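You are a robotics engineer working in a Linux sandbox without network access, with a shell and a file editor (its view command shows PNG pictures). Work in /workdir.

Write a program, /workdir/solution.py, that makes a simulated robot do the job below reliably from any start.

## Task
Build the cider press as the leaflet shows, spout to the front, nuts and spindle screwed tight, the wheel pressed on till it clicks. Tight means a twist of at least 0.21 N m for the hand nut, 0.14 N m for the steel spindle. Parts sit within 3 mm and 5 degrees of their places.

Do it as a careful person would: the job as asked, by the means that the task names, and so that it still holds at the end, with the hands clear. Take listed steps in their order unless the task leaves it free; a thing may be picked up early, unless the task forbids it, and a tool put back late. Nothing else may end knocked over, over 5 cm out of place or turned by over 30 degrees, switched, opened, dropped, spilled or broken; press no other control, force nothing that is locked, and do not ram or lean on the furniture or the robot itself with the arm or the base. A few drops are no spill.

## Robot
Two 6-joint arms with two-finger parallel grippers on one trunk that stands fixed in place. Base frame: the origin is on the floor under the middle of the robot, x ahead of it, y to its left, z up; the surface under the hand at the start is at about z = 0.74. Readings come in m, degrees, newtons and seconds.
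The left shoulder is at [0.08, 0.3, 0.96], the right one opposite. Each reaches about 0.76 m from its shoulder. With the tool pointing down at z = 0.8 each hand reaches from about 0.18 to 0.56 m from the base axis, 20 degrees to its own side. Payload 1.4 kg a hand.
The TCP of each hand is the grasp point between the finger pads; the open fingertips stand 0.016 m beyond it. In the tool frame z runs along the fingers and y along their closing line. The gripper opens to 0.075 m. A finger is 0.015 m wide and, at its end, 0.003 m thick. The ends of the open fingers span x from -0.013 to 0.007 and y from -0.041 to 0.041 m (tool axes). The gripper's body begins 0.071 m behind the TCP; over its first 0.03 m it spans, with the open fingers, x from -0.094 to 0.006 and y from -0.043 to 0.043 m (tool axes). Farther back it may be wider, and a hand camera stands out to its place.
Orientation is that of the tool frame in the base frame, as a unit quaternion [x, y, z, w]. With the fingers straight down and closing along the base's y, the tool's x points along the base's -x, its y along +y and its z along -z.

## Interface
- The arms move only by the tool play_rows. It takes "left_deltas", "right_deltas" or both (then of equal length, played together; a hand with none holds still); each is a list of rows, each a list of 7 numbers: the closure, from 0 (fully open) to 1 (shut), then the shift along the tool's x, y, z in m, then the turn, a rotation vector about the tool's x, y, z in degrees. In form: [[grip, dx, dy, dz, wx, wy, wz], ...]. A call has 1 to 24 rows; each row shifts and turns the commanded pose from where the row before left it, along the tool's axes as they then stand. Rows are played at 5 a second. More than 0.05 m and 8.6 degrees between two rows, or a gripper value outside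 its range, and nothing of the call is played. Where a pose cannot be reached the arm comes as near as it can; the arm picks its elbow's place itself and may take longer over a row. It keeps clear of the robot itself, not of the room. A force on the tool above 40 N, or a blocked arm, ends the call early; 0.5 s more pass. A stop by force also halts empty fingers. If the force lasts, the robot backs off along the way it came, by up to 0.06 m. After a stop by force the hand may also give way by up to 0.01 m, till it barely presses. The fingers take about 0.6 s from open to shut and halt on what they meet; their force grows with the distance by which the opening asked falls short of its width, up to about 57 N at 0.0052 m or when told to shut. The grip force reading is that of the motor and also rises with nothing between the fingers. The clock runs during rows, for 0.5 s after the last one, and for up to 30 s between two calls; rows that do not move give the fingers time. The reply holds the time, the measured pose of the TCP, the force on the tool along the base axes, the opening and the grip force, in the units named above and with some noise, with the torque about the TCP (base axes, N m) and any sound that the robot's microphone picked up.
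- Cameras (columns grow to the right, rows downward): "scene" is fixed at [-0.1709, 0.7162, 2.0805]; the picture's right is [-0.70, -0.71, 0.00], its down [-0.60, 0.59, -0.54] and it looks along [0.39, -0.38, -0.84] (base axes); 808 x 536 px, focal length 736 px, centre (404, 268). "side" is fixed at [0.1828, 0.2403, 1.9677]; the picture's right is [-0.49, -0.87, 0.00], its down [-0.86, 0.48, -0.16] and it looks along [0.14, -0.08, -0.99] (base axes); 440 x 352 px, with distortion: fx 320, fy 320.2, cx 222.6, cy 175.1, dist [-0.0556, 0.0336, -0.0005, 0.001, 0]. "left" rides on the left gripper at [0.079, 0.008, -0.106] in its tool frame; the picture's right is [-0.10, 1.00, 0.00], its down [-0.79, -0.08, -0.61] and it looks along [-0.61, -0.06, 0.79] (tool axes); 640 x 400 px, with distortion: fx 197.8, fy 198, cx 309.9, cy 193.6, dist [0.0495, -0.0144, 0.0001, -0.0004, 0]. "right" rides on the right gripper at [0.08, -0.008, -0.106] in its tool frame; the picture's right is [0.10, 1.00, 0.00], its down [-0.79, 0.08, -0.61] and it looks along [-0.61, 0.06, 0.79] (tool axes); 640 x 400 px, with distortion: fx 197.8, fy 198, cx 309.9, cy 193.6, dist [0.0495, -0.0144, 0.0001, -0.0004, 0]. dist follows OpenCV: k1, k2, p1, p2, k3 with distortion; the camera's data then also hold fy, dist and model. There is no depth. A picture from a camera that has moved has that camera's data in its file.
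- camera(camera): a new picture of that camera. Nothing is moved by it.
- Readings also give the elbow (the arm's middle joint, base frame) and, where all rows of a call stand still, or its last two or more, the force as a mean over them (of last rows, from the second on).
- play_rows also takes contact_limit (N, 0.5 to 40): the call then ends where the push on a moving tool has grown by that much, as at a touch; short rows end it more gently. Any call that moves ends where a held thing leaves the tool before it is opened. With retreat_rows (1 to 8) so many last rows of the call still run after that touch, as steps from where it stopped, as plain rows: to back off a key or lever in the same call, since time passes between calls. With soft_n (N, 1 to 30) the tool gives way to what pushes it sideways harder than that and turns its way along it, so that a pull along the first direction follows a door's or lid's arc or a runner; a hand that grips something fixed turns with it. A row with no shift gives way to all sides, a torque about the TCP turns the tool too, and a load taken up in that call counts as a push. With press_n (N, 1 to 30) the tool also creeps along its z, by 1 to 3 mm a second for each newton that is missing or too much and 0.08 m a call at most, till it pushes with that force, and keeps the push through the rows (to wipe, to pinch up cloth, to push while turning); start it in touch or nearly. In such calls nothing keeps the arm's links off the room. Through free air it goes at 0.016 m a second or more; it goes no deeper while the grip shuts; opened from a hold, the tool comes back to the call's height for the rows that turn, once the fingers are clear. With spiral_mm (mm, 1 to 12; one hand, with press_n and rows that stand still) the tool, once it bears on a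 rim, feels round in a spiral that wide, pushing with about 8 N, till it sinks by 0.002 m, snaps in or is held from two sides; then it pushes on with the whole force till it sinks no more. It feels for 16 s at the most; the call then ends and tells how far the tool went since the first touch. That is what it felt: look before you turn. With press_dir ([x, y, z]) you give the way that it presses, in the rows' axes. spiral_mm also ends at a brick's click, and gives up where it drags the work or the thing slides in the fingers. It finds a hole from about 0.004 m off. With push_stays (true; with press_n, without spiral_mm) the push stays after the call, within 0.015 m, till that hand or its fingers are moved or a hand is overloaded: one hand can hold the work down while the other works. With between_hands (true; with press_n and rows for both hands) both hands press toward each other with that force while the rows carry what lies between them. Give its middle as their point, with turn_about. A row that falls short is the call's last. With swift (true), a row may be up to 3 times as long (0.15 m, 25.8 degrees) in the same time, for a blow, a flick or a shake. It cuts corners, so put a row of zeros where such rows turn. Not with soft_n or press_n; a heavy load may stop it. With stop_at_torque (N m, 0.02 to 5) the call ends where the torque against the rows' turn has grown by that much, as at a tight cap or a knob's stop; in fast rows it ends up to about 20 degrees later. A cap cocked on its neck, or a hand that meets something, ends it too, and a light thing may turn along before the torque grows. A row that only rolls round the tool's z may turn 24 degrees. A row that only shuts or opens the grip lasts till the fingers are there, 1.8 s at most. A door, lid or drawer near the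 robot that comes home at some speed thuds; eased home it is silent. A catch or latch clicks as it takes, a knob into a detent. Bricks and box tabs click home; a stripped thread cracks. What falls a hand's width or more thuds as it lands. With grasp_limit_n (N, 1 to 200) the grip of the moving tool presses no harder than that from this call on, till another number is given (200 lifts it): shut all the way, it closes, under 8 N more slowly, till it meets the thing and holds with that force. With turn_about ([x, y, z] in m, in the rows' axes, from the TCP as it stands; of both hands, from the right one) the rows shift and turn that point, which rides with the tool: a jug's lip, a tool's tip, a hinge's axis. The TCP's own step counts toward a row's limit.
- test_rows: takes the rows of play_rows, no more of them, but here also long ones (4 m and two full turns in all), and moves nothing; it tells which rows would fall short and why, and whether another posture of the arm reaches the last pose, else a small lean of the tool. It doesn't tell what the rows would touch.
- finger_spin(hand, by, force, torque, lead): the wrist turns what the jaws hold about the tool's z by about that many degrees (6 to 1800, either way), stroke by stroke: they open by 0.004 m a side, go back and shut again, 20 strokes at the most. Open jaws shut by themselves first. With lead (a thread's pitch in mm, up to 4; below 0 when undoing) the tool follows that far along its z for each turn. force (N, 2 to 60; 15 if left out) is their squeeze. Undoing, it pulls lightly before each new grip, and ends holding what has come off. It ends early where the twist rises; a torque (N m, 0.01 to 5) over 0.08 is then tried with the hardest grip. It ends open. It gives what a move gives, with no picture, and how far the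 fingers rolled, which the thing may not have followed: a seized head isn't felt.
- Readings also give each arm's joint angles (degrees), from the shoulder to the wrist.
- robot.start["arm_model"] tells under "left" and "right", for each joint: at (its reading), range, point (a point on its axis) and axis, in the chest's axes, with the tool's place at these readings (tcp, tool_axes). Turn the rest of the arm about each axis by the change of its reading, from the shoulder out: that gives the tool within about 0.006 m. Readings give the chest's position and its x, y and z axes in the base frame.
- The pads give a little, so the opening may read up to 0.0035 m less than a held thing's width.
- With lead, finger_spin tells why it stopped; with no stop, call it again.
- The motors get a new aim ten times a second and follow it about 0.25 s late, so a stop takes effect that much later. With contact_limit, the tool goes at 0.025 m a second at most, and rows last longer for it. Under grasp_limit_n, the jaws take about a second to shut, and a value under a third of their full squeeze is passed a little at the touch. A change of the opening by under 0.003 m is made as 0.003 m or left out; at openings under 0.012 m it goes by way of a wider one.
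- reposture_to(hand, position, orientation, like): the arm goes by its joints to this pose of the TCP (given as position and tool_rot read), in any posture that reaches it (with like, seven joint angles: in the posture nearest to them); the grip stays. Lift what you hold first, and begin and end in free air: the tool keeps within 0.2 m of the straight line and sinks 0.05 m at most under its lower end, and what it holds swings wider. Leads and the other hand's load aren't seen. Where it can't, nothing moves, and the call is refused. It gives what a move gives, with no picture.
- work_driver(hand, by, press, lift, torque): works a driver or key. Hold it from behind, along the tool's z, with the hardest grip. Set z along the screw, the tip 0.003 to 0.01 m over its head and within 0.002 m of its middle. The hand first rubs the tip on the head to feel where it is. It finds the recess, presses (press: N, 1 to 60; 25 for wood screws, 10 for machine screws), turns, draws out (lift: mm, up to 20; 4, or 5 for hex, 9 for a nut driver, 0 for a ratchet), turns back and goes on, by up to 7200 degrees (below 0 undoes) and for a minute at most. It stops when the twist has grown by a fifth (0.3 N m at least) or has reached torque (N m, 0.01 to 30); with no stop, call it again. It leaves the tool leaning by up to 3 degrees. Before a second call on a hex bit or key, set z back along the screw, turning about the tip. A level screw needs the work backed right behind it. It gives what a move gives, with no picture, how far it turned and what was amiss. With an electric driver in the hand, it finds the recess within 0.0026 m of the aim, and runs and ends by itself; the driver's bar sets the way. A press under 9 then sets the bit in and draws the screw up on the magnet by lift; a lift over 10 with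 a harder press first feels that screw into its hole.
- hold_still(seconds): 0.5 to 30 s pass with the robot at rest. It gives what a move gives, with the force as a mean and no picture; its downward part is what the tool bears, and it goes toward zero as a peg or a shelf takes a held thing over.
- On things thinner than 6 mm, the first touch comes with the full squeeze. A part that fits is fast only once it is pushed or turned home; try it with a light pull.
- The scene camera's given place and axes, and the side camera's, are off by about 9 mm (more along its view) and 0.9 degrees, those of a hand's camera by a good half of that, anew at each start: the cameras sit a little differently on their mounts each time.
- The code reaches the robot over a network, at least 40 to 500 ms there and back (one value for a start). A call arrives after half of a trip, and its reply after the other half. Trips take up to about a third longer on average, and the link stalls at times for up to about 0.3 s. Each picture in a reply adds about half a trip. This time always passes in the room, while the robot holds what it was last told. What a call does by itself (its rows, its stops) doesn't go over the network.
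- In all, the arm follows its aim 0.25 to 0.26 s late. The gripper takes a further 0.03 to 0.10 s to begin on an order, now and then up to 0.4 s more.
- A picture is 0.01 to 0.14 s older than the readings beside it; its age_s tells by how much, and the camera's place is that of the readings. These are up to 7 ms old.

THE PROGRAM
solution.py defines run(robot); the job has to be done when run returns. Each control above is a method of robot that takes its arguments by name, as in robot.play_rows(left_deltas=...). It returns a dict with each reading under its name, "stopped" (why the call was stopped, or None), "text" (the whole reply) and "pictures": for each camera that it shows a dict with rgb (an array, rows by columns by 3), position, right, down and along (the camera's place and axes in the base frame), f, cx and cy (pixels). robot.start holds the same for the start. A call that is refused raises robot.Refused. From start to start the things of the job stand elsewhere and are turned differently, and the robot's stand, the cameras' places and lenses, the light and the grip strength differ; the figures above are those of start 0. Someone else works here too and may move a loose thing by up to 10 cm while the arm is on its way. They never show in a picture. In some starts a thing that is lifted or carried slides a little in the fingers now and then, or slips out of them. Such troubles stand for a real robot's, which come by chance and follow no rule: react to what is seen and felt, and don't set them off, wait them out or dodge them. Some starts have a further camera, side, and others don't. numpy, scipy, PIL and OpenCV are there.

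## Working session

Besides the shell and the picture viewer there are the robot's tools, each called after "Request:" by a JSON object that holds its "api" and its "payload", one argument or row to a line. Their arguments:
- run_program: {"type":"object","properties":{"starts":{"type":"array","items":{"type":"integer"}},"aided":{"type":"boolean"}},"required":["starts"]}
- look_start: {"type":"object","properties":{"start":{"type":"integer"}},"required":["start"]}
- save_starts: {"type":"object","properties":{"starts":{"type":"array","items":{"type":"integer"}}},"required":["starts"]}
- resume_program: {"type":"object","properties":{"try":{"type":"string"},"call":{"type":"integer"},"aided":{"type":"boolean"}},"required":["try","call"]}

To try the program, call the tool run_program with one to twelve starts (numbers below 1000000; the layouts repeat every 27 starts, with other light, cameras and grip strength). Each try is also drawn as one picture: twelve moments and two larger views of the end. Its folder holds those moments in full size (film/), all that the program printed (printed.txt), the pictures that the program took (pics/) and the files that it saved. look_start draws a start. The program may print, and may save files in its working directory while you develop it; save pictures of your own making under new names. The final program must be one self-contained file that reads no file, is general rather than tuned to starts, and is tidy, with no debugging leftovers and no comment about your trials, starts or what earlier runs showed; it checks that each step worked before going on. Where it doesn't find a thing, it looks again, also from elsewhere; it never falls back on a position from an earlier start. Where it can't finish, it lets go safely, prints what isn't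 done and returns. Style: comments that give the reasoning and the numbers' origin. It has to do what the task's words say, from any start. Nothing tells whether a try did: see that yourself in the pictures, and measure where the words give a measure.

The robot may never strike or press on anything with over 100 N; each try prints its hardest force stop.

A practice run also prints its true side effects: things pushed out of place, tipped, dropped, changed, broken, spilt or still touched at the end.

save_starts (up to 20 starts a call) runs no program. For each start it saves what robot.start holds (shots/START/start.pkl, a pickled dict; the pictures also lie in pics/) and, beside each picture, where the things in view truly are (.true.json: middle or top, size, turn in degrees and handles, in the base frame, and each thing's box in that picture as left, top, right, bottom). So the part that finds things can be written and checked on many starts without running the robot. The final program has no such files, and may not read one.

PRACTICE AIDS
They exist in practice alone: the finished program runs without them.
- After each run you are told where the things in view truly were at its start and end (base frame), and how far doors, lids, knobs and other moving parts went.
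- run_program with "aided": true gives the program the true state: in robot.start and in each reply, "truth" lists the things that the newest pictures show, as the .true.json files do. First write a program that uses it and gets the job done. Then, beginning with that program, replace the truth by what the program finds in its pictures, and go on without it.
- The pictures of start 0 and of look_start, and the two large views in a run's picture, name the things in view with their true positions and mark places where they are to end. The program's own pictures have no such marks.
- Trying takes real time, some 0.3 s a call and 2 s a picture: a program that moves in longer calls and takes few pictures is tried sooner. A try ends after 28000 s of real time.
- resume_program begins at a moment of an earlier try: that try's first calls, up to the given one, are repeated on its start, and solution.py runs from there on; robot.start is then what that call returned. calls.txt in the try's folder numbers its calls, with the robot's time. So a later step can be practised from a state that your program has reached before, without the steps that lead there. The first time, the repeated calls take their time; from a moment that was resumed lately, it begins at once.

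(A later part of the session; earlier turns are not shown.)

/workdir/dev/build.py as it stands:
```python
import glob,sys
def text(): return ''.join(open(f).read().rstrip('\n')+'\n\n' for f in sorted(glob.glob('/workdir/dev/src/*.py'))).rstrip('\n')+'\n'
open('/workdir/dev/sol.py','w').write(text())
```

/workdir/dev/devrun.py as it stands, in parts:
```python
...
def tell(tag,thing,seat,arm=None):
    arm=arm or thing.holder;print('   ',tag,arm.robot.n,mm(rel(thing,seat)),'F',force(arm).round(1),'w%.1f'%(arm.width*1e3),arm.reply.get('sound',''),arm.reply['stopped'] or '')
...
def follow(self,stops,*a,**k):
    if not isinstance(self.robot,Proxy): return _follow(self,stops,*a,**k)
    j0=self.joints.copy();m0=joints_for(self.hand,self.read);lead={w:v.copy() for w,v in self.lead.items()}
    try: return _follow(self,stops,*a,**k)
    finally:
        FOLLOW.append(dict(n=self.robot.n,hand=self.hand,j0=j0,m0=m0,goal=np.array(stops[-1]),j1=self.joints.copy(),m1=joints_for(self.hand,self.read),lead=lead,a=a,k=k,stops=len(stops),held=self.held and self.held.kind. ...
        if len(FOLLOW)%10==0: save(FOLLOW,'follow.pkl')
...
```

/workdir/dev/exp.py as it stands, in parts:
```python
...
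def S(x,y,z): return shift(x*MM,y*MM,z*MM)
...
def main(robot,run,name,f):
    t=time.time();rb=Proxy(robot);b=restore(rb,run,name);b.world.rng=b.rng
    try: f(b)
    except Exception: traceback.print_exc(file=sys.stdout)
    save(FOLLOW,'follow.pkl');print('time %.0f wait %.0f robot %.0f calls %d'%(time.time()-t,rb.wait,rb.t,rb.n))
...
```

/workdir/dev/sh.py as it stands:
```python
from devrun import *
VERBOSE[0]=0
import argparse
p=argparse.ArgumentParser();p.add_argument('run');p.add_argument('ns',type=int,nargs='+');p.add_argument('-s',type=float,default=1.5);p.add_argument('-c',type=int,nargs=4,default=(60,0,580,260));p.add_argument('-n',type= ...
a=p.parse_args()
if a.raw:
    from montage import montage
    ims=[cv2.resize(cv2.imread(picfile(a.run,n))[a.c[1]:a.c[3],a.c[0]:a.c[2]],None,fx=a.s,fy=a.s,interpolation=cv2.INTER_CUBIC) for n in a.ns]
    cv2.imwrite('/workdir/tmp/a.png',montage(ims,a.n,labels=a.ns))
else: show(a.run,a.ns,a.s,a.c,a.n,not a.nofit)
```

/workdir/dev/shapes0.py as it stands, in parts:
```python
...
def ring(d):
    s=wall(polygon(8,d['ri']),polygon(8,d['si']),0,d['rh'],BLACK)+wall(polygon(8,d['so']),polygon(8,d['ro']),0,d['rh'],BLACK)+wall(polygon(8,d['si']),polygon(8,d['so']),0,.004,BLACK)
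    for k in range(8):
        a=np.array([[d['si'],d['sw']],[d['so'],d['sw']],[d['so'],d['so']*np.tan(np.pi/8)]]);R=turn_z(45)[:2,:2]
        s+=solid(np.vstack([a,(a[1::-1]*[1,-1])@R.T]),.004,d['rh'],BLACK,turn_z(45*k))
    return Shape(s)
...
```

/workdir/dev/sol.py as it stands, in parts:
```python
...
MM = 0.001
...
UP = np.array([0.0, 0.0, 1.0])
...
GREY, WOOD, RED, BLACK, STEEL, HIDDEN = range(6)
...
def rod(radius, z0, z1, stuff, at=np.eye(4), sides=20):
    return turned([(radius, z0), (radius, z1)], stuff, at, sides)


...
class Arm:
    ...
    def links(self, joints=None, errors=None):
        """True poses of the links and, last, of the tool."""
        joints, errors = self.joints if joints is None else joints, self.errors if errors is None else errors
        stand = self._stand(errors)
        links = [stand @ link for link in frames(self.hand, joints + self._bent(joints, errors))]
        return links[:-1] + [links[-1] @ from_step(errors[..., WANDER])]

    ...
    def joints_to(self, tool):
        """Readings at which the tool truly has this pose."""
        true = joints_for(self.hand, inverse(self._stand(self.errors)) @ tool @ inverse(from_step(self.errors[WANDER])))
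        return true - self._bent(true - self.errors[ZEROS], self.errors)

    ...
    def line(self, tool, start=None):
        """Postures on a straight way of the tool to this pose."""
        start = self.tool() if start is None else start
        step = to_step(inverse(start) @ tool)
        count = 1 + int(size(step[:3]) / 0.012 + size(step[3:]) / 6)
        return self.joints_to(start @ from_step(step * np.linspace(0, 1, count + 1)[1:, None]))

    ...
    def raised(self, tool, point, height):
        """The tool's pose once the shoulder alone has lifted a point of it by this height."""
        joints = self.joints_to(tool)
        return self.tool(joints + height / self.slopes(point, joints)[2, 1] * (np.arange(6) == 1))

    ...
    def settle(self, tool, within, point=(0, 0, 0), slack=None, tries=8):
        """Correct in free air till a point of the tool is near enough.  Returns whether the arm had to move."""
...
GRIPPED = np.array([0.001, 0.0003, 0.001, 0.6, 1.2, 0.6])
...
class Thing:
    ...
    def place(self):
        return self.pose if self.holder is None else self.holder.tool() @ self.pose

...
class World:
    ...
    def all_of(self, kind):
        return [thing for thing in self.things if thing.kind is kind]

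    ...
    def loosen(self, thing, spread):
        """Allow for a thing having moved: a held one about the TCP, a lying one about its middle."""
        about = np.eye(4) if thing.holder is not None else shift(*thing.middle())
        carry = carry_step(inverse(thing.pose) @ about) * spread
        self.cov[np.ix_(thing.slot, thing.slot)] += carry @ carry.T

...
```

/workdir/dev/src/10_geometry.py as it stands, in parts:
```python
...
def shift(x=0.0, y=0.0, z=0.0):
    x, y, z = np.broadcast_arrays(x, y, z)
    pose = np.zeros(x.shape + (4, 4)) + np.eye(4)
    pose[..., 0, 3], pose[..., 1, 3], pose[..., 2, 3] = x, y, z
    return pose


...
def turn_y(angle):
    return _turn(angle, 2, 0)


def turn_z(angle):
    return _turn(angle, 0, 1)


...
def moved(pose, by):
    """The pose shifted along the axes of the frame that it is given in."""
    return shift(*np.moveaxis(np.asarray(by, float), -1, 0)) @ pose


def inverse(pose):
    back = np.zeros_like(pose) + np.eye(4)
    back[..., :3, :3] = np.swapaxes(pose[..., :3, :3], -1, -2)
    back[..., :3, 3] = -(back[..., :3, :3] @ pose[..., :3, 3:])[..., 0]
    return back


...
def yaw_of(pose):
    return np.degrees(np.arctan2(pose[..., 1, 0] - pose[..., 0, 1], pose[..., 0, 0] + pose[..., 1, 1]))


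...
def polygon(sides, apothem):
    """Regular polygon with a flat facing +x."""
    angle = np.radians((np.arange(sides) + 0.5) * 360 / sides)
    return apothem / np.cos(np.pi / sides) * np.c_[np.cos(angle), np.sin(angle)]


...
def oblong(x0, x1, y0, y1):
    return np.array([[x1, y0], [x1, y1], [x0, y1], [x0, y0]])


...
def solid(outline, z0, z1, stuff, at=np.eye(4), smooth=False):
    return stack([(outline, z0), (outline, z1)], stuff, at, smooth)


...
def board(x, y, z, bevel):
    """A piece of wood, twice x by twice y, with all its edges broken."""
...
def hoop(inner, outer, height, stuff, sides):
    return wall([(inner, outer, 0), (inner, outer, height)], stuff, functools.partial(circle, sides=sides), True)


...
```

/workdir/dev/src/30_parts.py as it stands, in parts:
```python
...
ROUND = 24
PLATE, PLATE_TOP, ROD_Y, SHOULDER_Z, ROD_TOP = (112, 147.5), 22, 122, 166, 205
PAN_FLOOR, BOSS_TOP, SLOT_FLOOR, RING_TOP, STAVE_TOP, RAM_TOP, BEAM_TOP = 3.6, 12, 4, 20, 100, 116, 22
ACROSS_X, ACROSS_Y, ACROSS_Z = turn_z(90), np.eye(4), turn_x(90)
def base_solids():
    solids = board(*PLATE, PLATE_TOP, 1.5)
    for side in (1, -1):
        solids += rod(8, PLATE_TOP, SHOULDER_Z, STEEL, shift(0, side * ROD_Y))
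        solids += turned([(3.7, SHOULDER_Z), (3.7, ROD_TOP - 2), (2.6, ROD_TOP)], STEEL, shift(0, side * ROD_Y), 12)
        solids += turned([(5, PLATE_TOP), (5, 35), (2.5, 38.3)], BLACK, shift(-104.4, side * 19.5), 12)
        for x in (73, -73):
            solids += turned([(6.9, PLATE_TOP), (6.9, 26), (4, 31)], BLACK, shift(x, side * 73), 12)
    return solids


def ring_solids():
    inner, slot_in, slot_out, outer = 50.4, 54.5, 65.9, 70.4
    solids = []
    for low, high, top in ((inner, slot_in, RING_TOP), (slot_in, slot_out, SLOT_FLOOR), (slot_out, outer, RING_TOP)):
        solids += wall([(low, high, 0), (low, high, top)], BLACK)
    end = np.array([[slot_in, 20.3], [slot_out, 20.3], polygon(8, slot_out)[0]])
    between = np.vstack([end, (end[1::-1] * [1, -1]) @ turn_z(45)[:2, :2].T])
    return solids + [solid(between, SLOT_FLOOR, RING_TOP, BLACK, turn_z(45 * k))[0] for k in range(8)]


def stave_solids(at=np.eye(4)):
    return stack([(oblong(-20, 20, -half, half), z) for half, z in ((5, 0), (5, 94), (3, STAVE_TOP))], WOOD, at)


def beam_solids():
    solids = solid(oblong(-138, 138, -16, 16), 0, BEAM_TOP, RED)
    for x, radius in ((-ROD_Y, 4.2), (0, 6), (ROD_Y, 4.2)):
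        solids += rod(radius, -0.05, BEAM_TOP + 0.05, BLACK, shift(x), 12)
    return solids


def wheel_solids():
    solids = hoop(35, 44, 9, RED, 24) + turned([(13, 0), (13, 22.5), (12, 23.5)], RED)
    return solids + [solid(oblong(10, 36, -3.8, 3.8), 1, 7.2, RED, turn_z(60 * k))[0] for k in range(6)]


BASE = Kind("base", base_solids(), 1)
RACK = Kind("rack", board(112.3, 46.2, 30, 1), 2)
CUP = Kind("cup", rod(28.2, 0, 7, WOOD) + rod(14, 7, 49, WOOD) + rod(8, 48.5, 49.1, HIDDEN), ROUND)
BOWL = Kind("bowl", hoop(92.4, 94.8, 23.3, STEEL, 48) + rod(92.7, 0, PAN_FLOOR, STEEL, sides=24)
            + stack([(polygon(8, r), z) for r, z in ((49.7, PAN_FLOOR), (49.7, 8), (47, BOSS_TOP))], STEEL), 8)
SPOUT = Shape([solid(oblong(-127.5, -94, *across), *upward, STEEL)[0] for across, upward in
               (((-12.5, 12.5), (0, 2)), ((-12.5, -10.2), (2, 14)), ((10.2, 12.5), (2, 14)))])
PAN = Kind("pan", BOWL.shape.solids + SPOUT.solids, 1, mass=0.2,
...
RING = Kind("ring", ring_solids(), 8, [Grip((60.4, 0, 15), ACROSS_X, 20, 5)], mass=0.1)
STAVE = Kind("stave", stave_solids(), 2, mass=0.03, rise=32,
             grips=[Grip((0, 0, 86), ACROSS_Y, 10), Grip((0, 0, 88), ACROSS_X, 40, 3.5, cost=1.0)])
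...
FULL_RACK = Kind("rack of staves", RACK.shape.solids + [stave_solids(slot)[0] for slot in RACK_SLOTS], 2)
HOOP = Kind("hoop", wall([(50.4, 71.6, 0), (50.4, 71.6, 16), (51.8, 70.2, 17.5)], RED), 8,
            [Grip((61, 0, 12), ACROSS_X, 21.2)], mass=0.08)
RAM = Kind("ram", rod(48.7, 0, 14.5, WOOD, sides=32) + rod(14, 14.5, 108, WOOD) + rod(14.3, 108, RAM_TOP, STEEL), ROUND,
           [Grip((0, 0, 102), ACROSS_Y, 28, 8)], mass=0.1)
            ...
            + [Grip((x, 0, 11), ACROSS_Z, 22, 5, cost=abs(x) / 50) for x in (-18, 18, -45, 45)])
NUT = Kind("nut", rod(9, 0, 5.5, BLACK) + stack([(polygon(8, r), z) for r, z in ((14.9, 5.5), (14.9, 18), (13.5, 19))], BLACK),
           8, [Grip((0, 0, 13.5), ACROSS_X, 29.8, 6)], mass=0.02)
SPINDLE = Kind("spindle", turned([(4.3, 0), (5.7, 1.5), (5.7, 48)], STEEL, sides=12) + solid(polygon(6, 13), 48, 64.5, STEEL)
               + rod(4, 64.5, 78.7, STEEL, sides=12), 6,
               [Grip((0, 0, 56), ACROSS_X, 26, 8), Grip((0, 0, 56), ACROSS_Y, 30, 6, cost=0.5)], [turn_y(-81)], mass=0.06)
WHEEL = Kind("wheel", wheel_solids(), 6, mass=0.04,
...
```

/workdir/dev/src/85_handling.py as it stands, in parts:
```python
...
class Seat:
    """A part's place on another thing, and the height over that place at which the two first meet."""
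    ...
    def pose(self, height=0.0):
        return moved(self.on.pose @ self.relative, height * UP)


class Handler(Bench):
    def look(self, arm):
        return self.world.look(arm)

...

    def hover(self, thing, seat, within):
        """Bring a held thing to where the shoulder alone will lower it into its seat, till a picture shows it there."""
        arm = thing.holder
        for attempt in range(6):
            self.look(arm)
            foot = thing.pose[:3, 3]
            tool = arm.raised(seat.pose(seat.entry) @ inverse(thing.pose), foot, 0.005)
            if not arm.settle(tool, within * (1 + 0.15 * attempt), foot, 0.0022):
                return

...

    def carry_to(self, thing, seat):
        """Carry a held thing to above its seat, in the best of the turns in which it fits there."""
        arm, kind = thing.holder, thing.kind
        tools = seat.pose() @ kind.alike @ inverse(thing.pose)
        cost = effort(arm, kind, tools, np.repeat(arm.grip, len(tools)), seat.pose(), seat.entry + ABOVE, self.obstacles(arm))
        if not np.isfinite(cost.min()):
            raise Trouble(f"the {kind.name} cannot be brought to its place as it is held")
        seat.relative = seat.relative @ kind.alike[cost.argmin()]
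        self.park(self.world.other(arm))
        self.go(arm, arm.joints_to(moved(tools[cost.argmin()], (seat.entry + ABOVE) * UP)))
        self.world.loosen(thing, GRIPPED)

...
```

View /workdir/tmp/a.png

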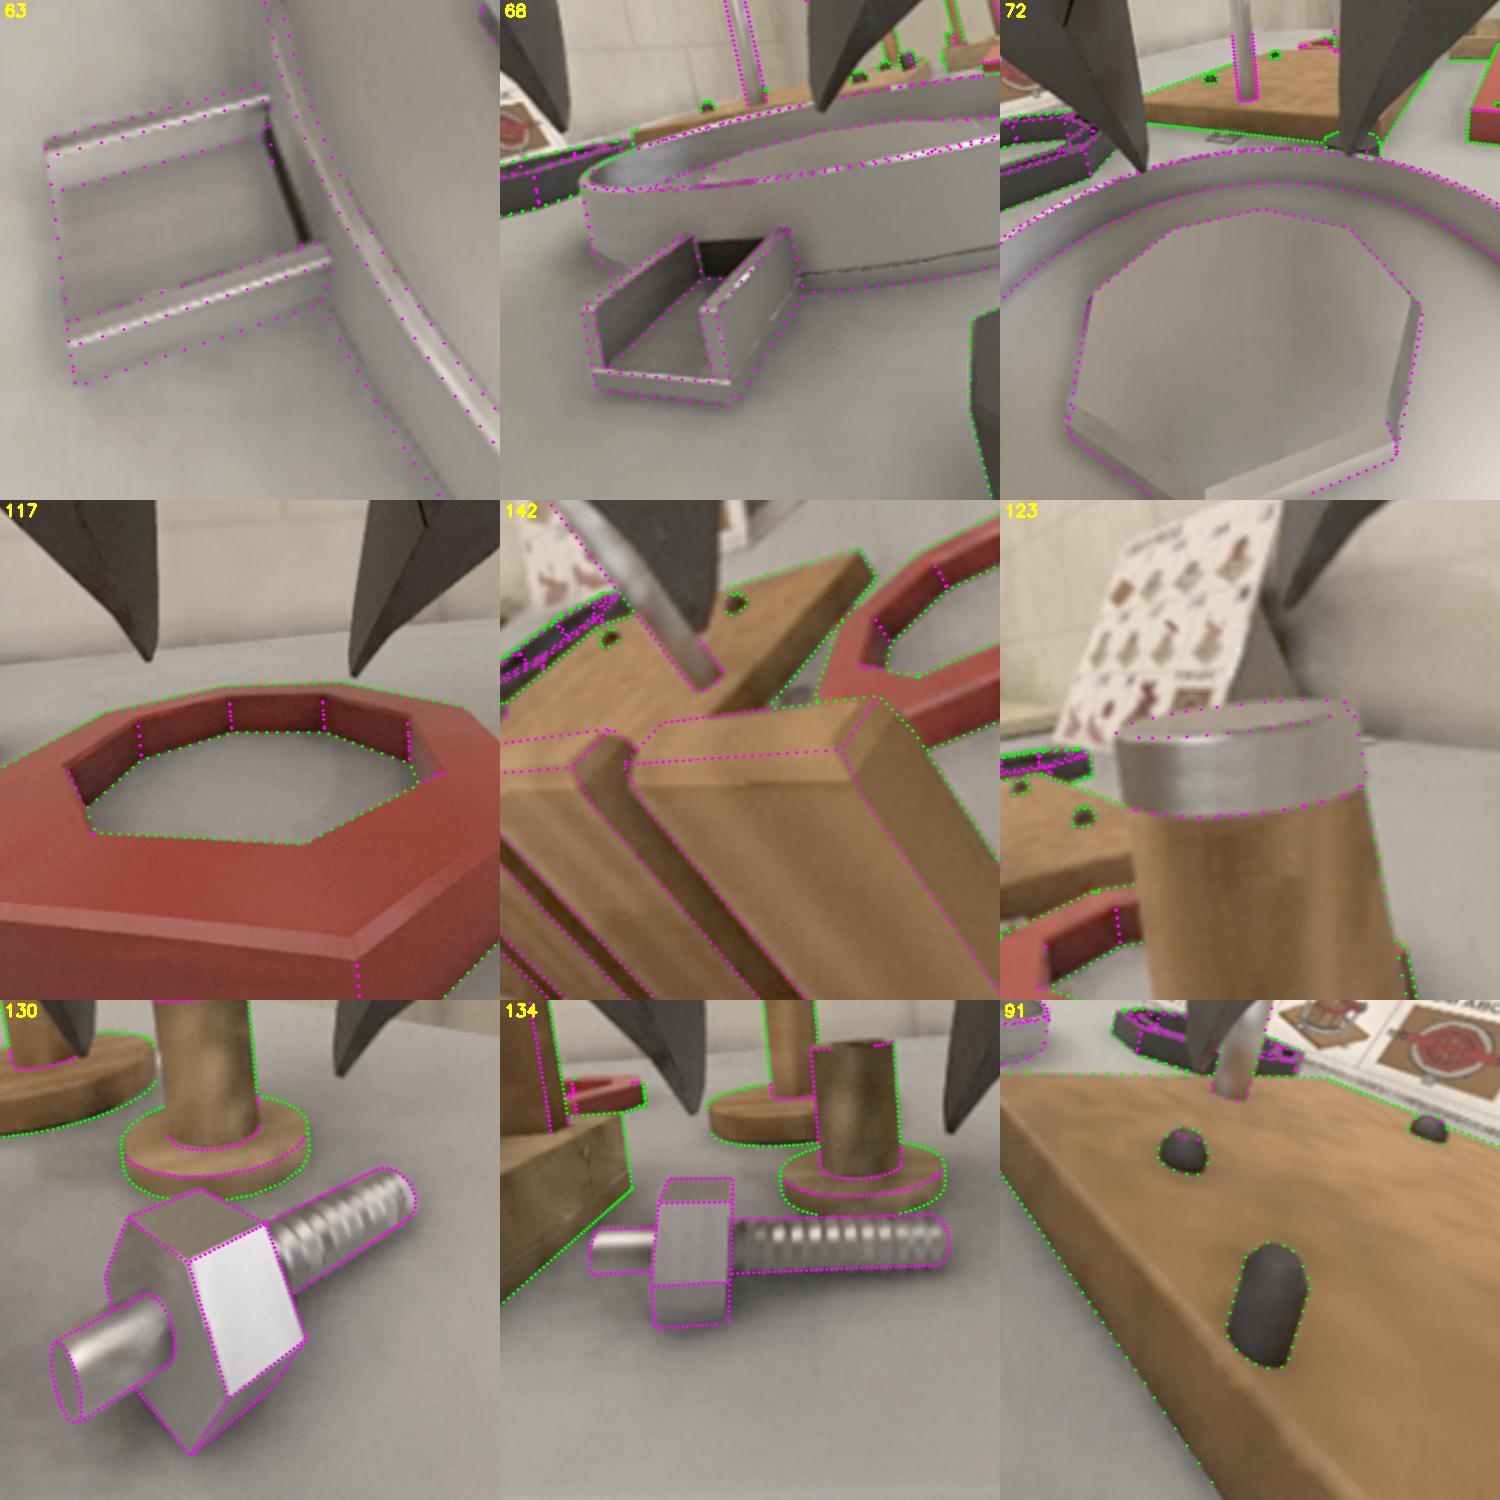

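```bash
cd /workdir; python - <<'E'
p='dev/src/30_parts.py';s=open(p).read()
for a,b in [("(112, 147.5), 22, 122, 166, 205","(112, 148), 22, 122, 165.5, 204.8"),("board(*PLATE, PLATE_TOP, 1.5)","board(*PLATE, PLATE_TOP, 2)"),
 ("(3.7, SHOULDER_Z), (3.7, ROD_TOP - 2), (2.6, ROD_TOP)","(3.6, SHOULDER_Z), (3.6, ROD_TOP - 1.4), (2.4, ROD_TOP)"),
 ("(5, 35), (2.5, 38.3)], BLACK, shift(-104.4","(5, 34.7), (2.9, 38.1)], BLACK, shift(-104.5"),("(6.9, PLATE_TOP), (6.9, 26), (4, 31)","(7, PLATE_TOP), (7, 25.7), (4.2, 31)"),
 ("50.4, 54.5, 65.9, 70.4","50.5, 54.8, 66, 70.4"),("(5, 94), (3, STAVE_TOP)","(5, 93.5), (3.5, STAVE_TOP)"),("4.2), (0, 6), (ROD_Y, 4.2)","4), (0, 5.9), (ROD_Y, 4)"),
 ("(13, 22.5), (12, 23.5)","(13, 22.6), (12.3, 23.3)"),('board(112.3, 46.2, 30, 1)','solid(oblong(-112, 112, -46, 46), 0, 29.5, WOOD)'),
 ("hoop(92.4, 94.8, 23.3,","hoop(92.3, 94.8, 23,"),("((49.7, PAN_FLOOR), (49.7, 8), (47, BOSS_TOP))","((49.6, PAN_FLOOR), (49.6, 8), (47.3, BOSS_TOP))"),
 ("(((-12.5, 12.5), (0, 2)), ((-12.5, -10.2), (2, 14)), ((10.2, 12.5), (2, 14)))","(((-12.8, 12.8), (0, 3)), ((-12.8, -10.3), (3, 13)), ((10.3, 12.8), (3, 13)))"),("-127.5","-127.7"),
 ("(50.4, 71.6, 16), (51.8, 70.2, 17.5)","(50.4, 71.6, 15.8), (52.1, 69.9, 17.5)"),("rod(48.7, 0, 14.5, WOOD, sides=32) + rod(14, 14.5, 108, WOOD) + rod(14.3, 108, RAM_TOP","rod(48.5, 0, 14.8, WOOD, sides=32) + rod(14, 14.8, 107.5, WOOD) + rod(14.2, 107.5, RAM_TOP"),
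 ("20, 100, 116, 22","20, 100, 115.6, 22"),("rod(9, 0, 5.5, BLACK)","rod(9.3, 0, 5.8, BLACK)"),("((14.9, 5.5), (14.9, 18), (13.5, 19))","((14.9, 5.8), (14.9, 17.9), (14, 18.8))"),
 ("(5.7, 48)], STEEL, sides=12) + solid(polygon(6, 13), 48, 64.5","(5.7, 50)], STEEL, sides=12) + solid(polygon(6, 13), 50, 64.5"),("rod(4, 64.5, 78.7","rod(4.2, 64.5, 78.3"),("(0, 0, 56)","(0, 0, 57)")]:
    assert a in s,a
    s=s.replace(a,b)
open(p,'w').write(s)
p='dev/src/85_handling.py';s=open(p).read()
a=s.index("    def hover(");b=s.index("    def carry_to(")
s=s[:a]+'''    def hover(self, thing, entry, within):
        """Bring a held thing to where the shoulder alone will lower it to this pose, till a picture shows it there."""
        arm = thing.holder
        for attempt in range(6):
            self.look(arm)
            foot = thing.pose[:3, 3]
            tool = arm.raised(entry() @ inverse(thing.pose), foot, 0.0055)
            if not arm.settle(tool, within * (1 + 0.15 * attempt), foot, 0.0022):
                return

    def enter(self, thing, seat, within, depth, tip=0.0, error=0):
        arm = thing.holder
        side = np.sign((thing.place()[:3, 3] - arm.links()[3][:3, 3]) @ seat.pose()[:3, 0])

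        def way(aside, lean, height):
            return seat.pose(height) @ shift(side * aside * tip) @ turn_y(side * lean * tip) @ shift(*np.zeros(3) + error)

        self.hover(thing, lambda: way(-0.002, 2.5, seat.entry - 0.001), within)
        self.report("hover", thing, seat)
        dipped = arm.raised(arm.tool(), thing.pose[:3, 3], seat.pose(seat.entry - 0.001)[2, 3] - thing.place()[2, 3])
        stops = [arm.joints_to(dipped)]
        for aside, lean, height in ((0.0007, 2, seat.entry - 0.004), (0, 0, seat.entry - depth)):
            stops.append(arm.joints_to(way(aside, lean, height) @ inverse(thing.pose)))
        for stop in stops:
            arm.follow([stop], 0.08, free=False)
            self.report("down", thing, seat)

'''+s[b:]
open(p,'w').write(s)
E
cat >> dev/devrun.py <<'E'
Handler.report=lambda b,tag,th,seat:tell(tag,th,seat)
E
(cd dev; python build.py; python sh.py 018 206 228 -s 3 -c 180 20 440 230)
cat > solution.py <<'E'
import sys; sys.path.insert(0,'/workdir/dev')
from exp import *
def f(b):
    w=b.world;st=[t for t in w.things if t.holder][0];arm=st.holder;ring=w.all_of(RING)[0];y0=round(yaw_of(ring.pose)/45)*45
    for t in w.things:
        if t.holder is None: w.loosen(t,(.001,.001,.001,.2,.2,.5))
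    w.loosen(st,(.001,.0003,.001,.6,3,.6))
    seat=Seat(ring,turn_z(45*3-y0)@S(60.3,0,4)@turn_z(90),16);seat.relative=seat.relative@STAVE.alike[np.argmax([(seat.pose()@a)[:3,0]@st.place()[:3,0] for a in STAVE.alike])]
    for e in ((0,0,0),(1.2,0,0),(-1.2,0,0),(0,1,0),(0,-1,0)):
        print('error',e);b.enter(st,seat,.0005,.009,1,np.array(e)*MM);b.look(arm);tell('look',st,seat)
        arm.follow(arm.line(moved(arm.tool(),(seat.pose(.024)[2,3]-st.place()[2,3])*UP)),.15,free=False);w.loosen(st,GRIPPED)
def run(robot): main(robot,'018_start0','hover3',f)
E
```

```text
(no output)
```

Request:
{"api": "resume_program", "payload": {
  "try": "018_start0",
  "call": 228,
  "aided": true
}}

```text
start 0: the program ran to its end; ended at 562 s after 137 calls; force stops 0; side effects: cp stave7 is still touched; picture: runs/020_start0/film.png
truly, at the start (base frame, m): juice pan middle [0.39, 0.422, 0.752], turned -180.0 degrees; slotted ring middle [0.616, 0.355, 0.75], turned 120.0 degrees; oak stave middle [0.299, -0.105, 0.798], turned -90.0 degrees; oak stave middle [0.299, -0.159, 0.798], turned -90.0 degrees; oak stave middle [0.299, -0.213, 0.798], turned -90.0 degrees; oak stave middle [0.299, -0.267, 0.798], turned -90.0 degrees; oak stave middle [0.349, -0.105, 0.798], turned -90.0 degrees; oak stave middle [0.349, -0.159, 0.798], turned -90.0 degrees; oak stave middle [0.349, -0.213, 0.798], turned -90.0 degrees; oak stave middle [0.349, -0.267, 0.798], turned -90.0 degrees; top hoop middle [0.537, -0.157, 0.749], turned 26.0 degrees; wooden ram middle [0.461, -0.354, 0.798], turned 89.0 degrees; cross beam middle [0.311, 0.08, 0.751], turned -94.0 degrees; hand nut middle [0.329, 0.549, 0.749], turned -113.0 degrees; hand nut middle [0.392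, 0.281, 0.749], turned -89.0 degrees; steel spindle middle [0.298, -0.366, 0.751], turned -77.0 degrees
truly, at the end (base frame, m): juice pan middle [0.479, 0.1, 0.774], turned -90.0 degrees; slotted ring middle [0.496, 0.1, 0.776], turned 90.0 degrees; oak stave middle [0.299, -0.105, 0.798], turned -90.0 degrees; oak stave middle [0.299, -0.159, 0.798], turned -90.0 degrees; oak stave middle [0.299, -0.213, 0.798], turned -90.0 degrees; oak stave middle [0.299, -0.267, 0.798], turned -90.0 degrees; oak stave middle [0.556, 0.1, 0.82], turned -90.0 degrees; oak stave middle [0.349, -0.159, 0.798], turned -90.0 degrees; oak stave middle [0.461, 0.142, 0.841], turned -137.0 degrees; oak stave middle [0.349, -0.267, 0.798], turned -90.0 degrees; top hoop middle [0.537, -0.157, 0.749], turned 26.0 degrees; wooden ram middle [0.461, -0.354, 0.798], turned 89.0 degrees; cross beam middle [0.311, 0.08, 0.751], turned -94.0 degrees; hand nut middle [0.329, 0.549, 0.749], turned -113.0 degrees; hand nut middle [0.392, 0.278, 0.749], turned -89.0 degrees; steel spindle middle [0.298, -0.366, 0.751], turned -77.0 degrees
92
    hover 279 [0.9 0.4 17.9 | -1.4 1.6 0.3] F [-1.7 -2.2 -0.9] w9.0  
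    down 280 [-0.1 -0.7 14.3 | -1.7 1.8 0.3] F [-1.5 -3.1 -0.8] w9.0  
    down 281 [0.7 0.7 14.9 | -1.4 1.6 0.3] F [-0.8 -0.6  0.2] w9.0  
    down 283 [-0.6 2.1 5.5 | -0.0 0.2 0.1] F [-1.1 -0.5 -0.5] w9.0  
  #284 r cam 1.4mm 0.23° (0.2s) bas96/96 sta*96/77
    look 284 [1.4 1.8 5.8 | 0.1 0.1 -0.1] F [-1.1 -0.5 -0.5] w9.0  
error (-1.2, 0, 0)
  #286 r cam 0.9mm 0.17° (0.2s) bas91/97 sta*96/92
  #291 r cam 0.9mm 0.17° (0.2s) bas96/97 sta*96/90
  #295 r cam 0.4mm 0.05° (0.2s) bas100/92 sta*96/90
    hover 295 [-1.1 -0.9 21.4 | -1.2 1.2 0.1] F [ 0.3 -0.2  0.1] w9.0  
    down 296 [-1.3 -1.1 18.0 | -1.5 1.4 0.1] F [-0.5 -1.  -0.4] w9.0  
    down 297 [0.0 1.7 7.9 | -1.2 1.5 -0.1] F [ 1.3 -0.1 -1.1] w9.0  
    down 299 [0.3 1.0 6.2 | 0.1 0.1 0.2] F [1.6 1.5 0.2] w9.0  
  #300 r cam 1.0mm 0.19° (0.2s) bas97/95 sta*96/76
    look 300 [1.4 0.9 5.9 | 0.2 0.1 0.1] F [1.6 1.5 0.2] w9.0  
error (0, 1, 0)
  #302 r cam 0.8mm 0.10° (0.2s) bas94/94 sta*96/92
  #311 r cam 1.0mm 0.09° (0.2s) bas95/91 sta*98/90
  #317 r cam 1.1mm 0.12° (0.2s) bas98/83 sta*96/89
  #326 r cam 0.6mm 0.05° (0.2s) bas40/84 sta*81/80 sta23/104 rin42/94 whe41/86 nut11/44
  #329 r cam 0.7mm 0.18° (0.2s) bas95/92 sta*96/76
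  #332 r cam 1.0mm 0.11° (0.2s) bas95/86 sta*96/89
    hover 335 [-1.7 1.1 21.8 | -1.3 1.5 0.5] F [-0.5 -0.1 -0.6] w9.0  
    down 336 [-0.4 2.4 24.3 | -1.0 1.2 0.6] F [ 0.  -0.4 -0.2] w9.0  
    down 337 [6.7 10.9 20.5 | 0.5 0.1 -0.2] F [-2.1 -1.1  0.1] w9.0  
    down 339 [7.6 11.5 19.7 | 2.3 -1.6 0.0] F [-0.4  0.   1.3] w9.0  
  #340 r cam 4.2mm 0.36° (0.2s) bas97/90 sta*96/129
    look 340 [4.7 15.7 20.5 | 2.3 -1.6 0.4] F [-0.4  0.   1.3] w9.0  
error (0, -1, 0)
  #342 r cam 0.9mm 0.17° (0.2s) bas97/91 sta*96/127
  #344 r cam 4.1mm 0.41° (0.2s) bas90/87 sta*98/76
  #346 r cam 2.2mm 0.26° (0.2s) bas58/93 sta*97/85
  #355 r cam 1.4mm 0.35° (0.2s) bas87/85 sta*96/83
  #359 r cam 0.7mm 0.22° (0.2s) bas45/86 sta*96/92 sta23/102 rin22/100 nut27/43 pan23/136
    hover 359 [1.2 -0.5 21.7 | -1.3 1.3 -0.3] F [ 0.6  0.  -0.2] w9.0  
    down 360 [1.4 -0.2 21.2 | -1.2 1.2 -0.4] F [-1.4 -2.   1.2] w9.0  
    down 361 [2.9 0.3 21.3 | -1.1 0.9 -0.0] F [-0.9 -2.5  5.5] w9.0  
    down 363 [2.0 -0.6 19.9 | 0.5 -0.5 0.0] F [-0.2 -0.3  3.8] w9.0  
  #364 r cam 3.7mm 0.69° (0.2s) bas94/86 sta*96/81
    look 364 [6.7 -2.1 21.1 | 0.8 -0.6 -0.7] F [-0.2 -0.3  3.8] w9.0  
time 292 wait 282 robot 562 calls 365
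```

```bash
cd /workdir/dev; head -22 ../runs/020_start0/printed.txt; python sh.py 020 326 329 332 340 359 364 -s 2 -c 180 0 440 220 -n 3
```

```text
error (0, 0, 0)
  #229 r cam 0.1mm 0.02° (0.2s) bas97/88 sta*96/95
  #234 r cam 3.8mm 0.53° (0.2s) bas95/94 sta*94/53
  #241 r cam 0.6mm 0.12° (0.2s) bas96/94 sta*95/88
  #246 r cam 0.6mm 0.08° (0.2s) bas96/88 sta*95/90
  #249 r cam 0.2mm 0.01° (0.2s) bas97/89 sta*95/91
  #253 r cam 0.2mm 0.06° (0.2s) bas96/84 sta*96/89
    hover 253 [0.1 0.5 21.1 | -1.1 1.4 0.3] F [-2.5 -2.6 -0.4] w9.0  
    down 254 [-1.4 -1.2 14.4 | -1.6 1.8 0.3] F [-0.4 -1.2 -1. ] w9.0  
    down 255 [-1.4 -0.9 9.0 | -1.8 1.9 0.2] F [0.6 1.2 0.5] w9.0  
    down 257 [-0.7 0.4 3.7 | -0.2 0.4 0.1] F [1.  0.6 0. ] w9.0  
  #258 r cam 1.5mm 0.05° (0.2s) bas99/101 sta*95/74
    look 258 [0.8 0.7 3.9 | -0.1 0.3 0.1] F [1.  0.6 0. ] w9.0  
error (1.2, 0, 0)
  #260 r cam 0.1mm 0.09° (0.2s) bas98/96 sta*96/93
  #264 r cam 0.3mm 0.07° (0.2s) bas96/85 sta*96/90
  #269 r cam 0.3mm 0.04° (0.2s) bas95/86 sta*96/91
  #271 r cam 0.8mm 0.13° (0.2s) bas94/88 sta*96/90
  #273 r cam 0.1mm 0.03° (0.2s) bas96/82 sta*96/90
  #278 r cam 0.2mm 0.03° (0.2s) bas96/83 sta*97/92
    hover 279 [0.9 0.4 17.9 | -1.4 1.6 0.3] F [-1.7 -2.2 -0.9] w9.0  
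    down 280 [-0.1 -0.7 14.3 | -1.7 1.8 0.3] F [-1.5 -3.1 -0.8] w9.0  
```

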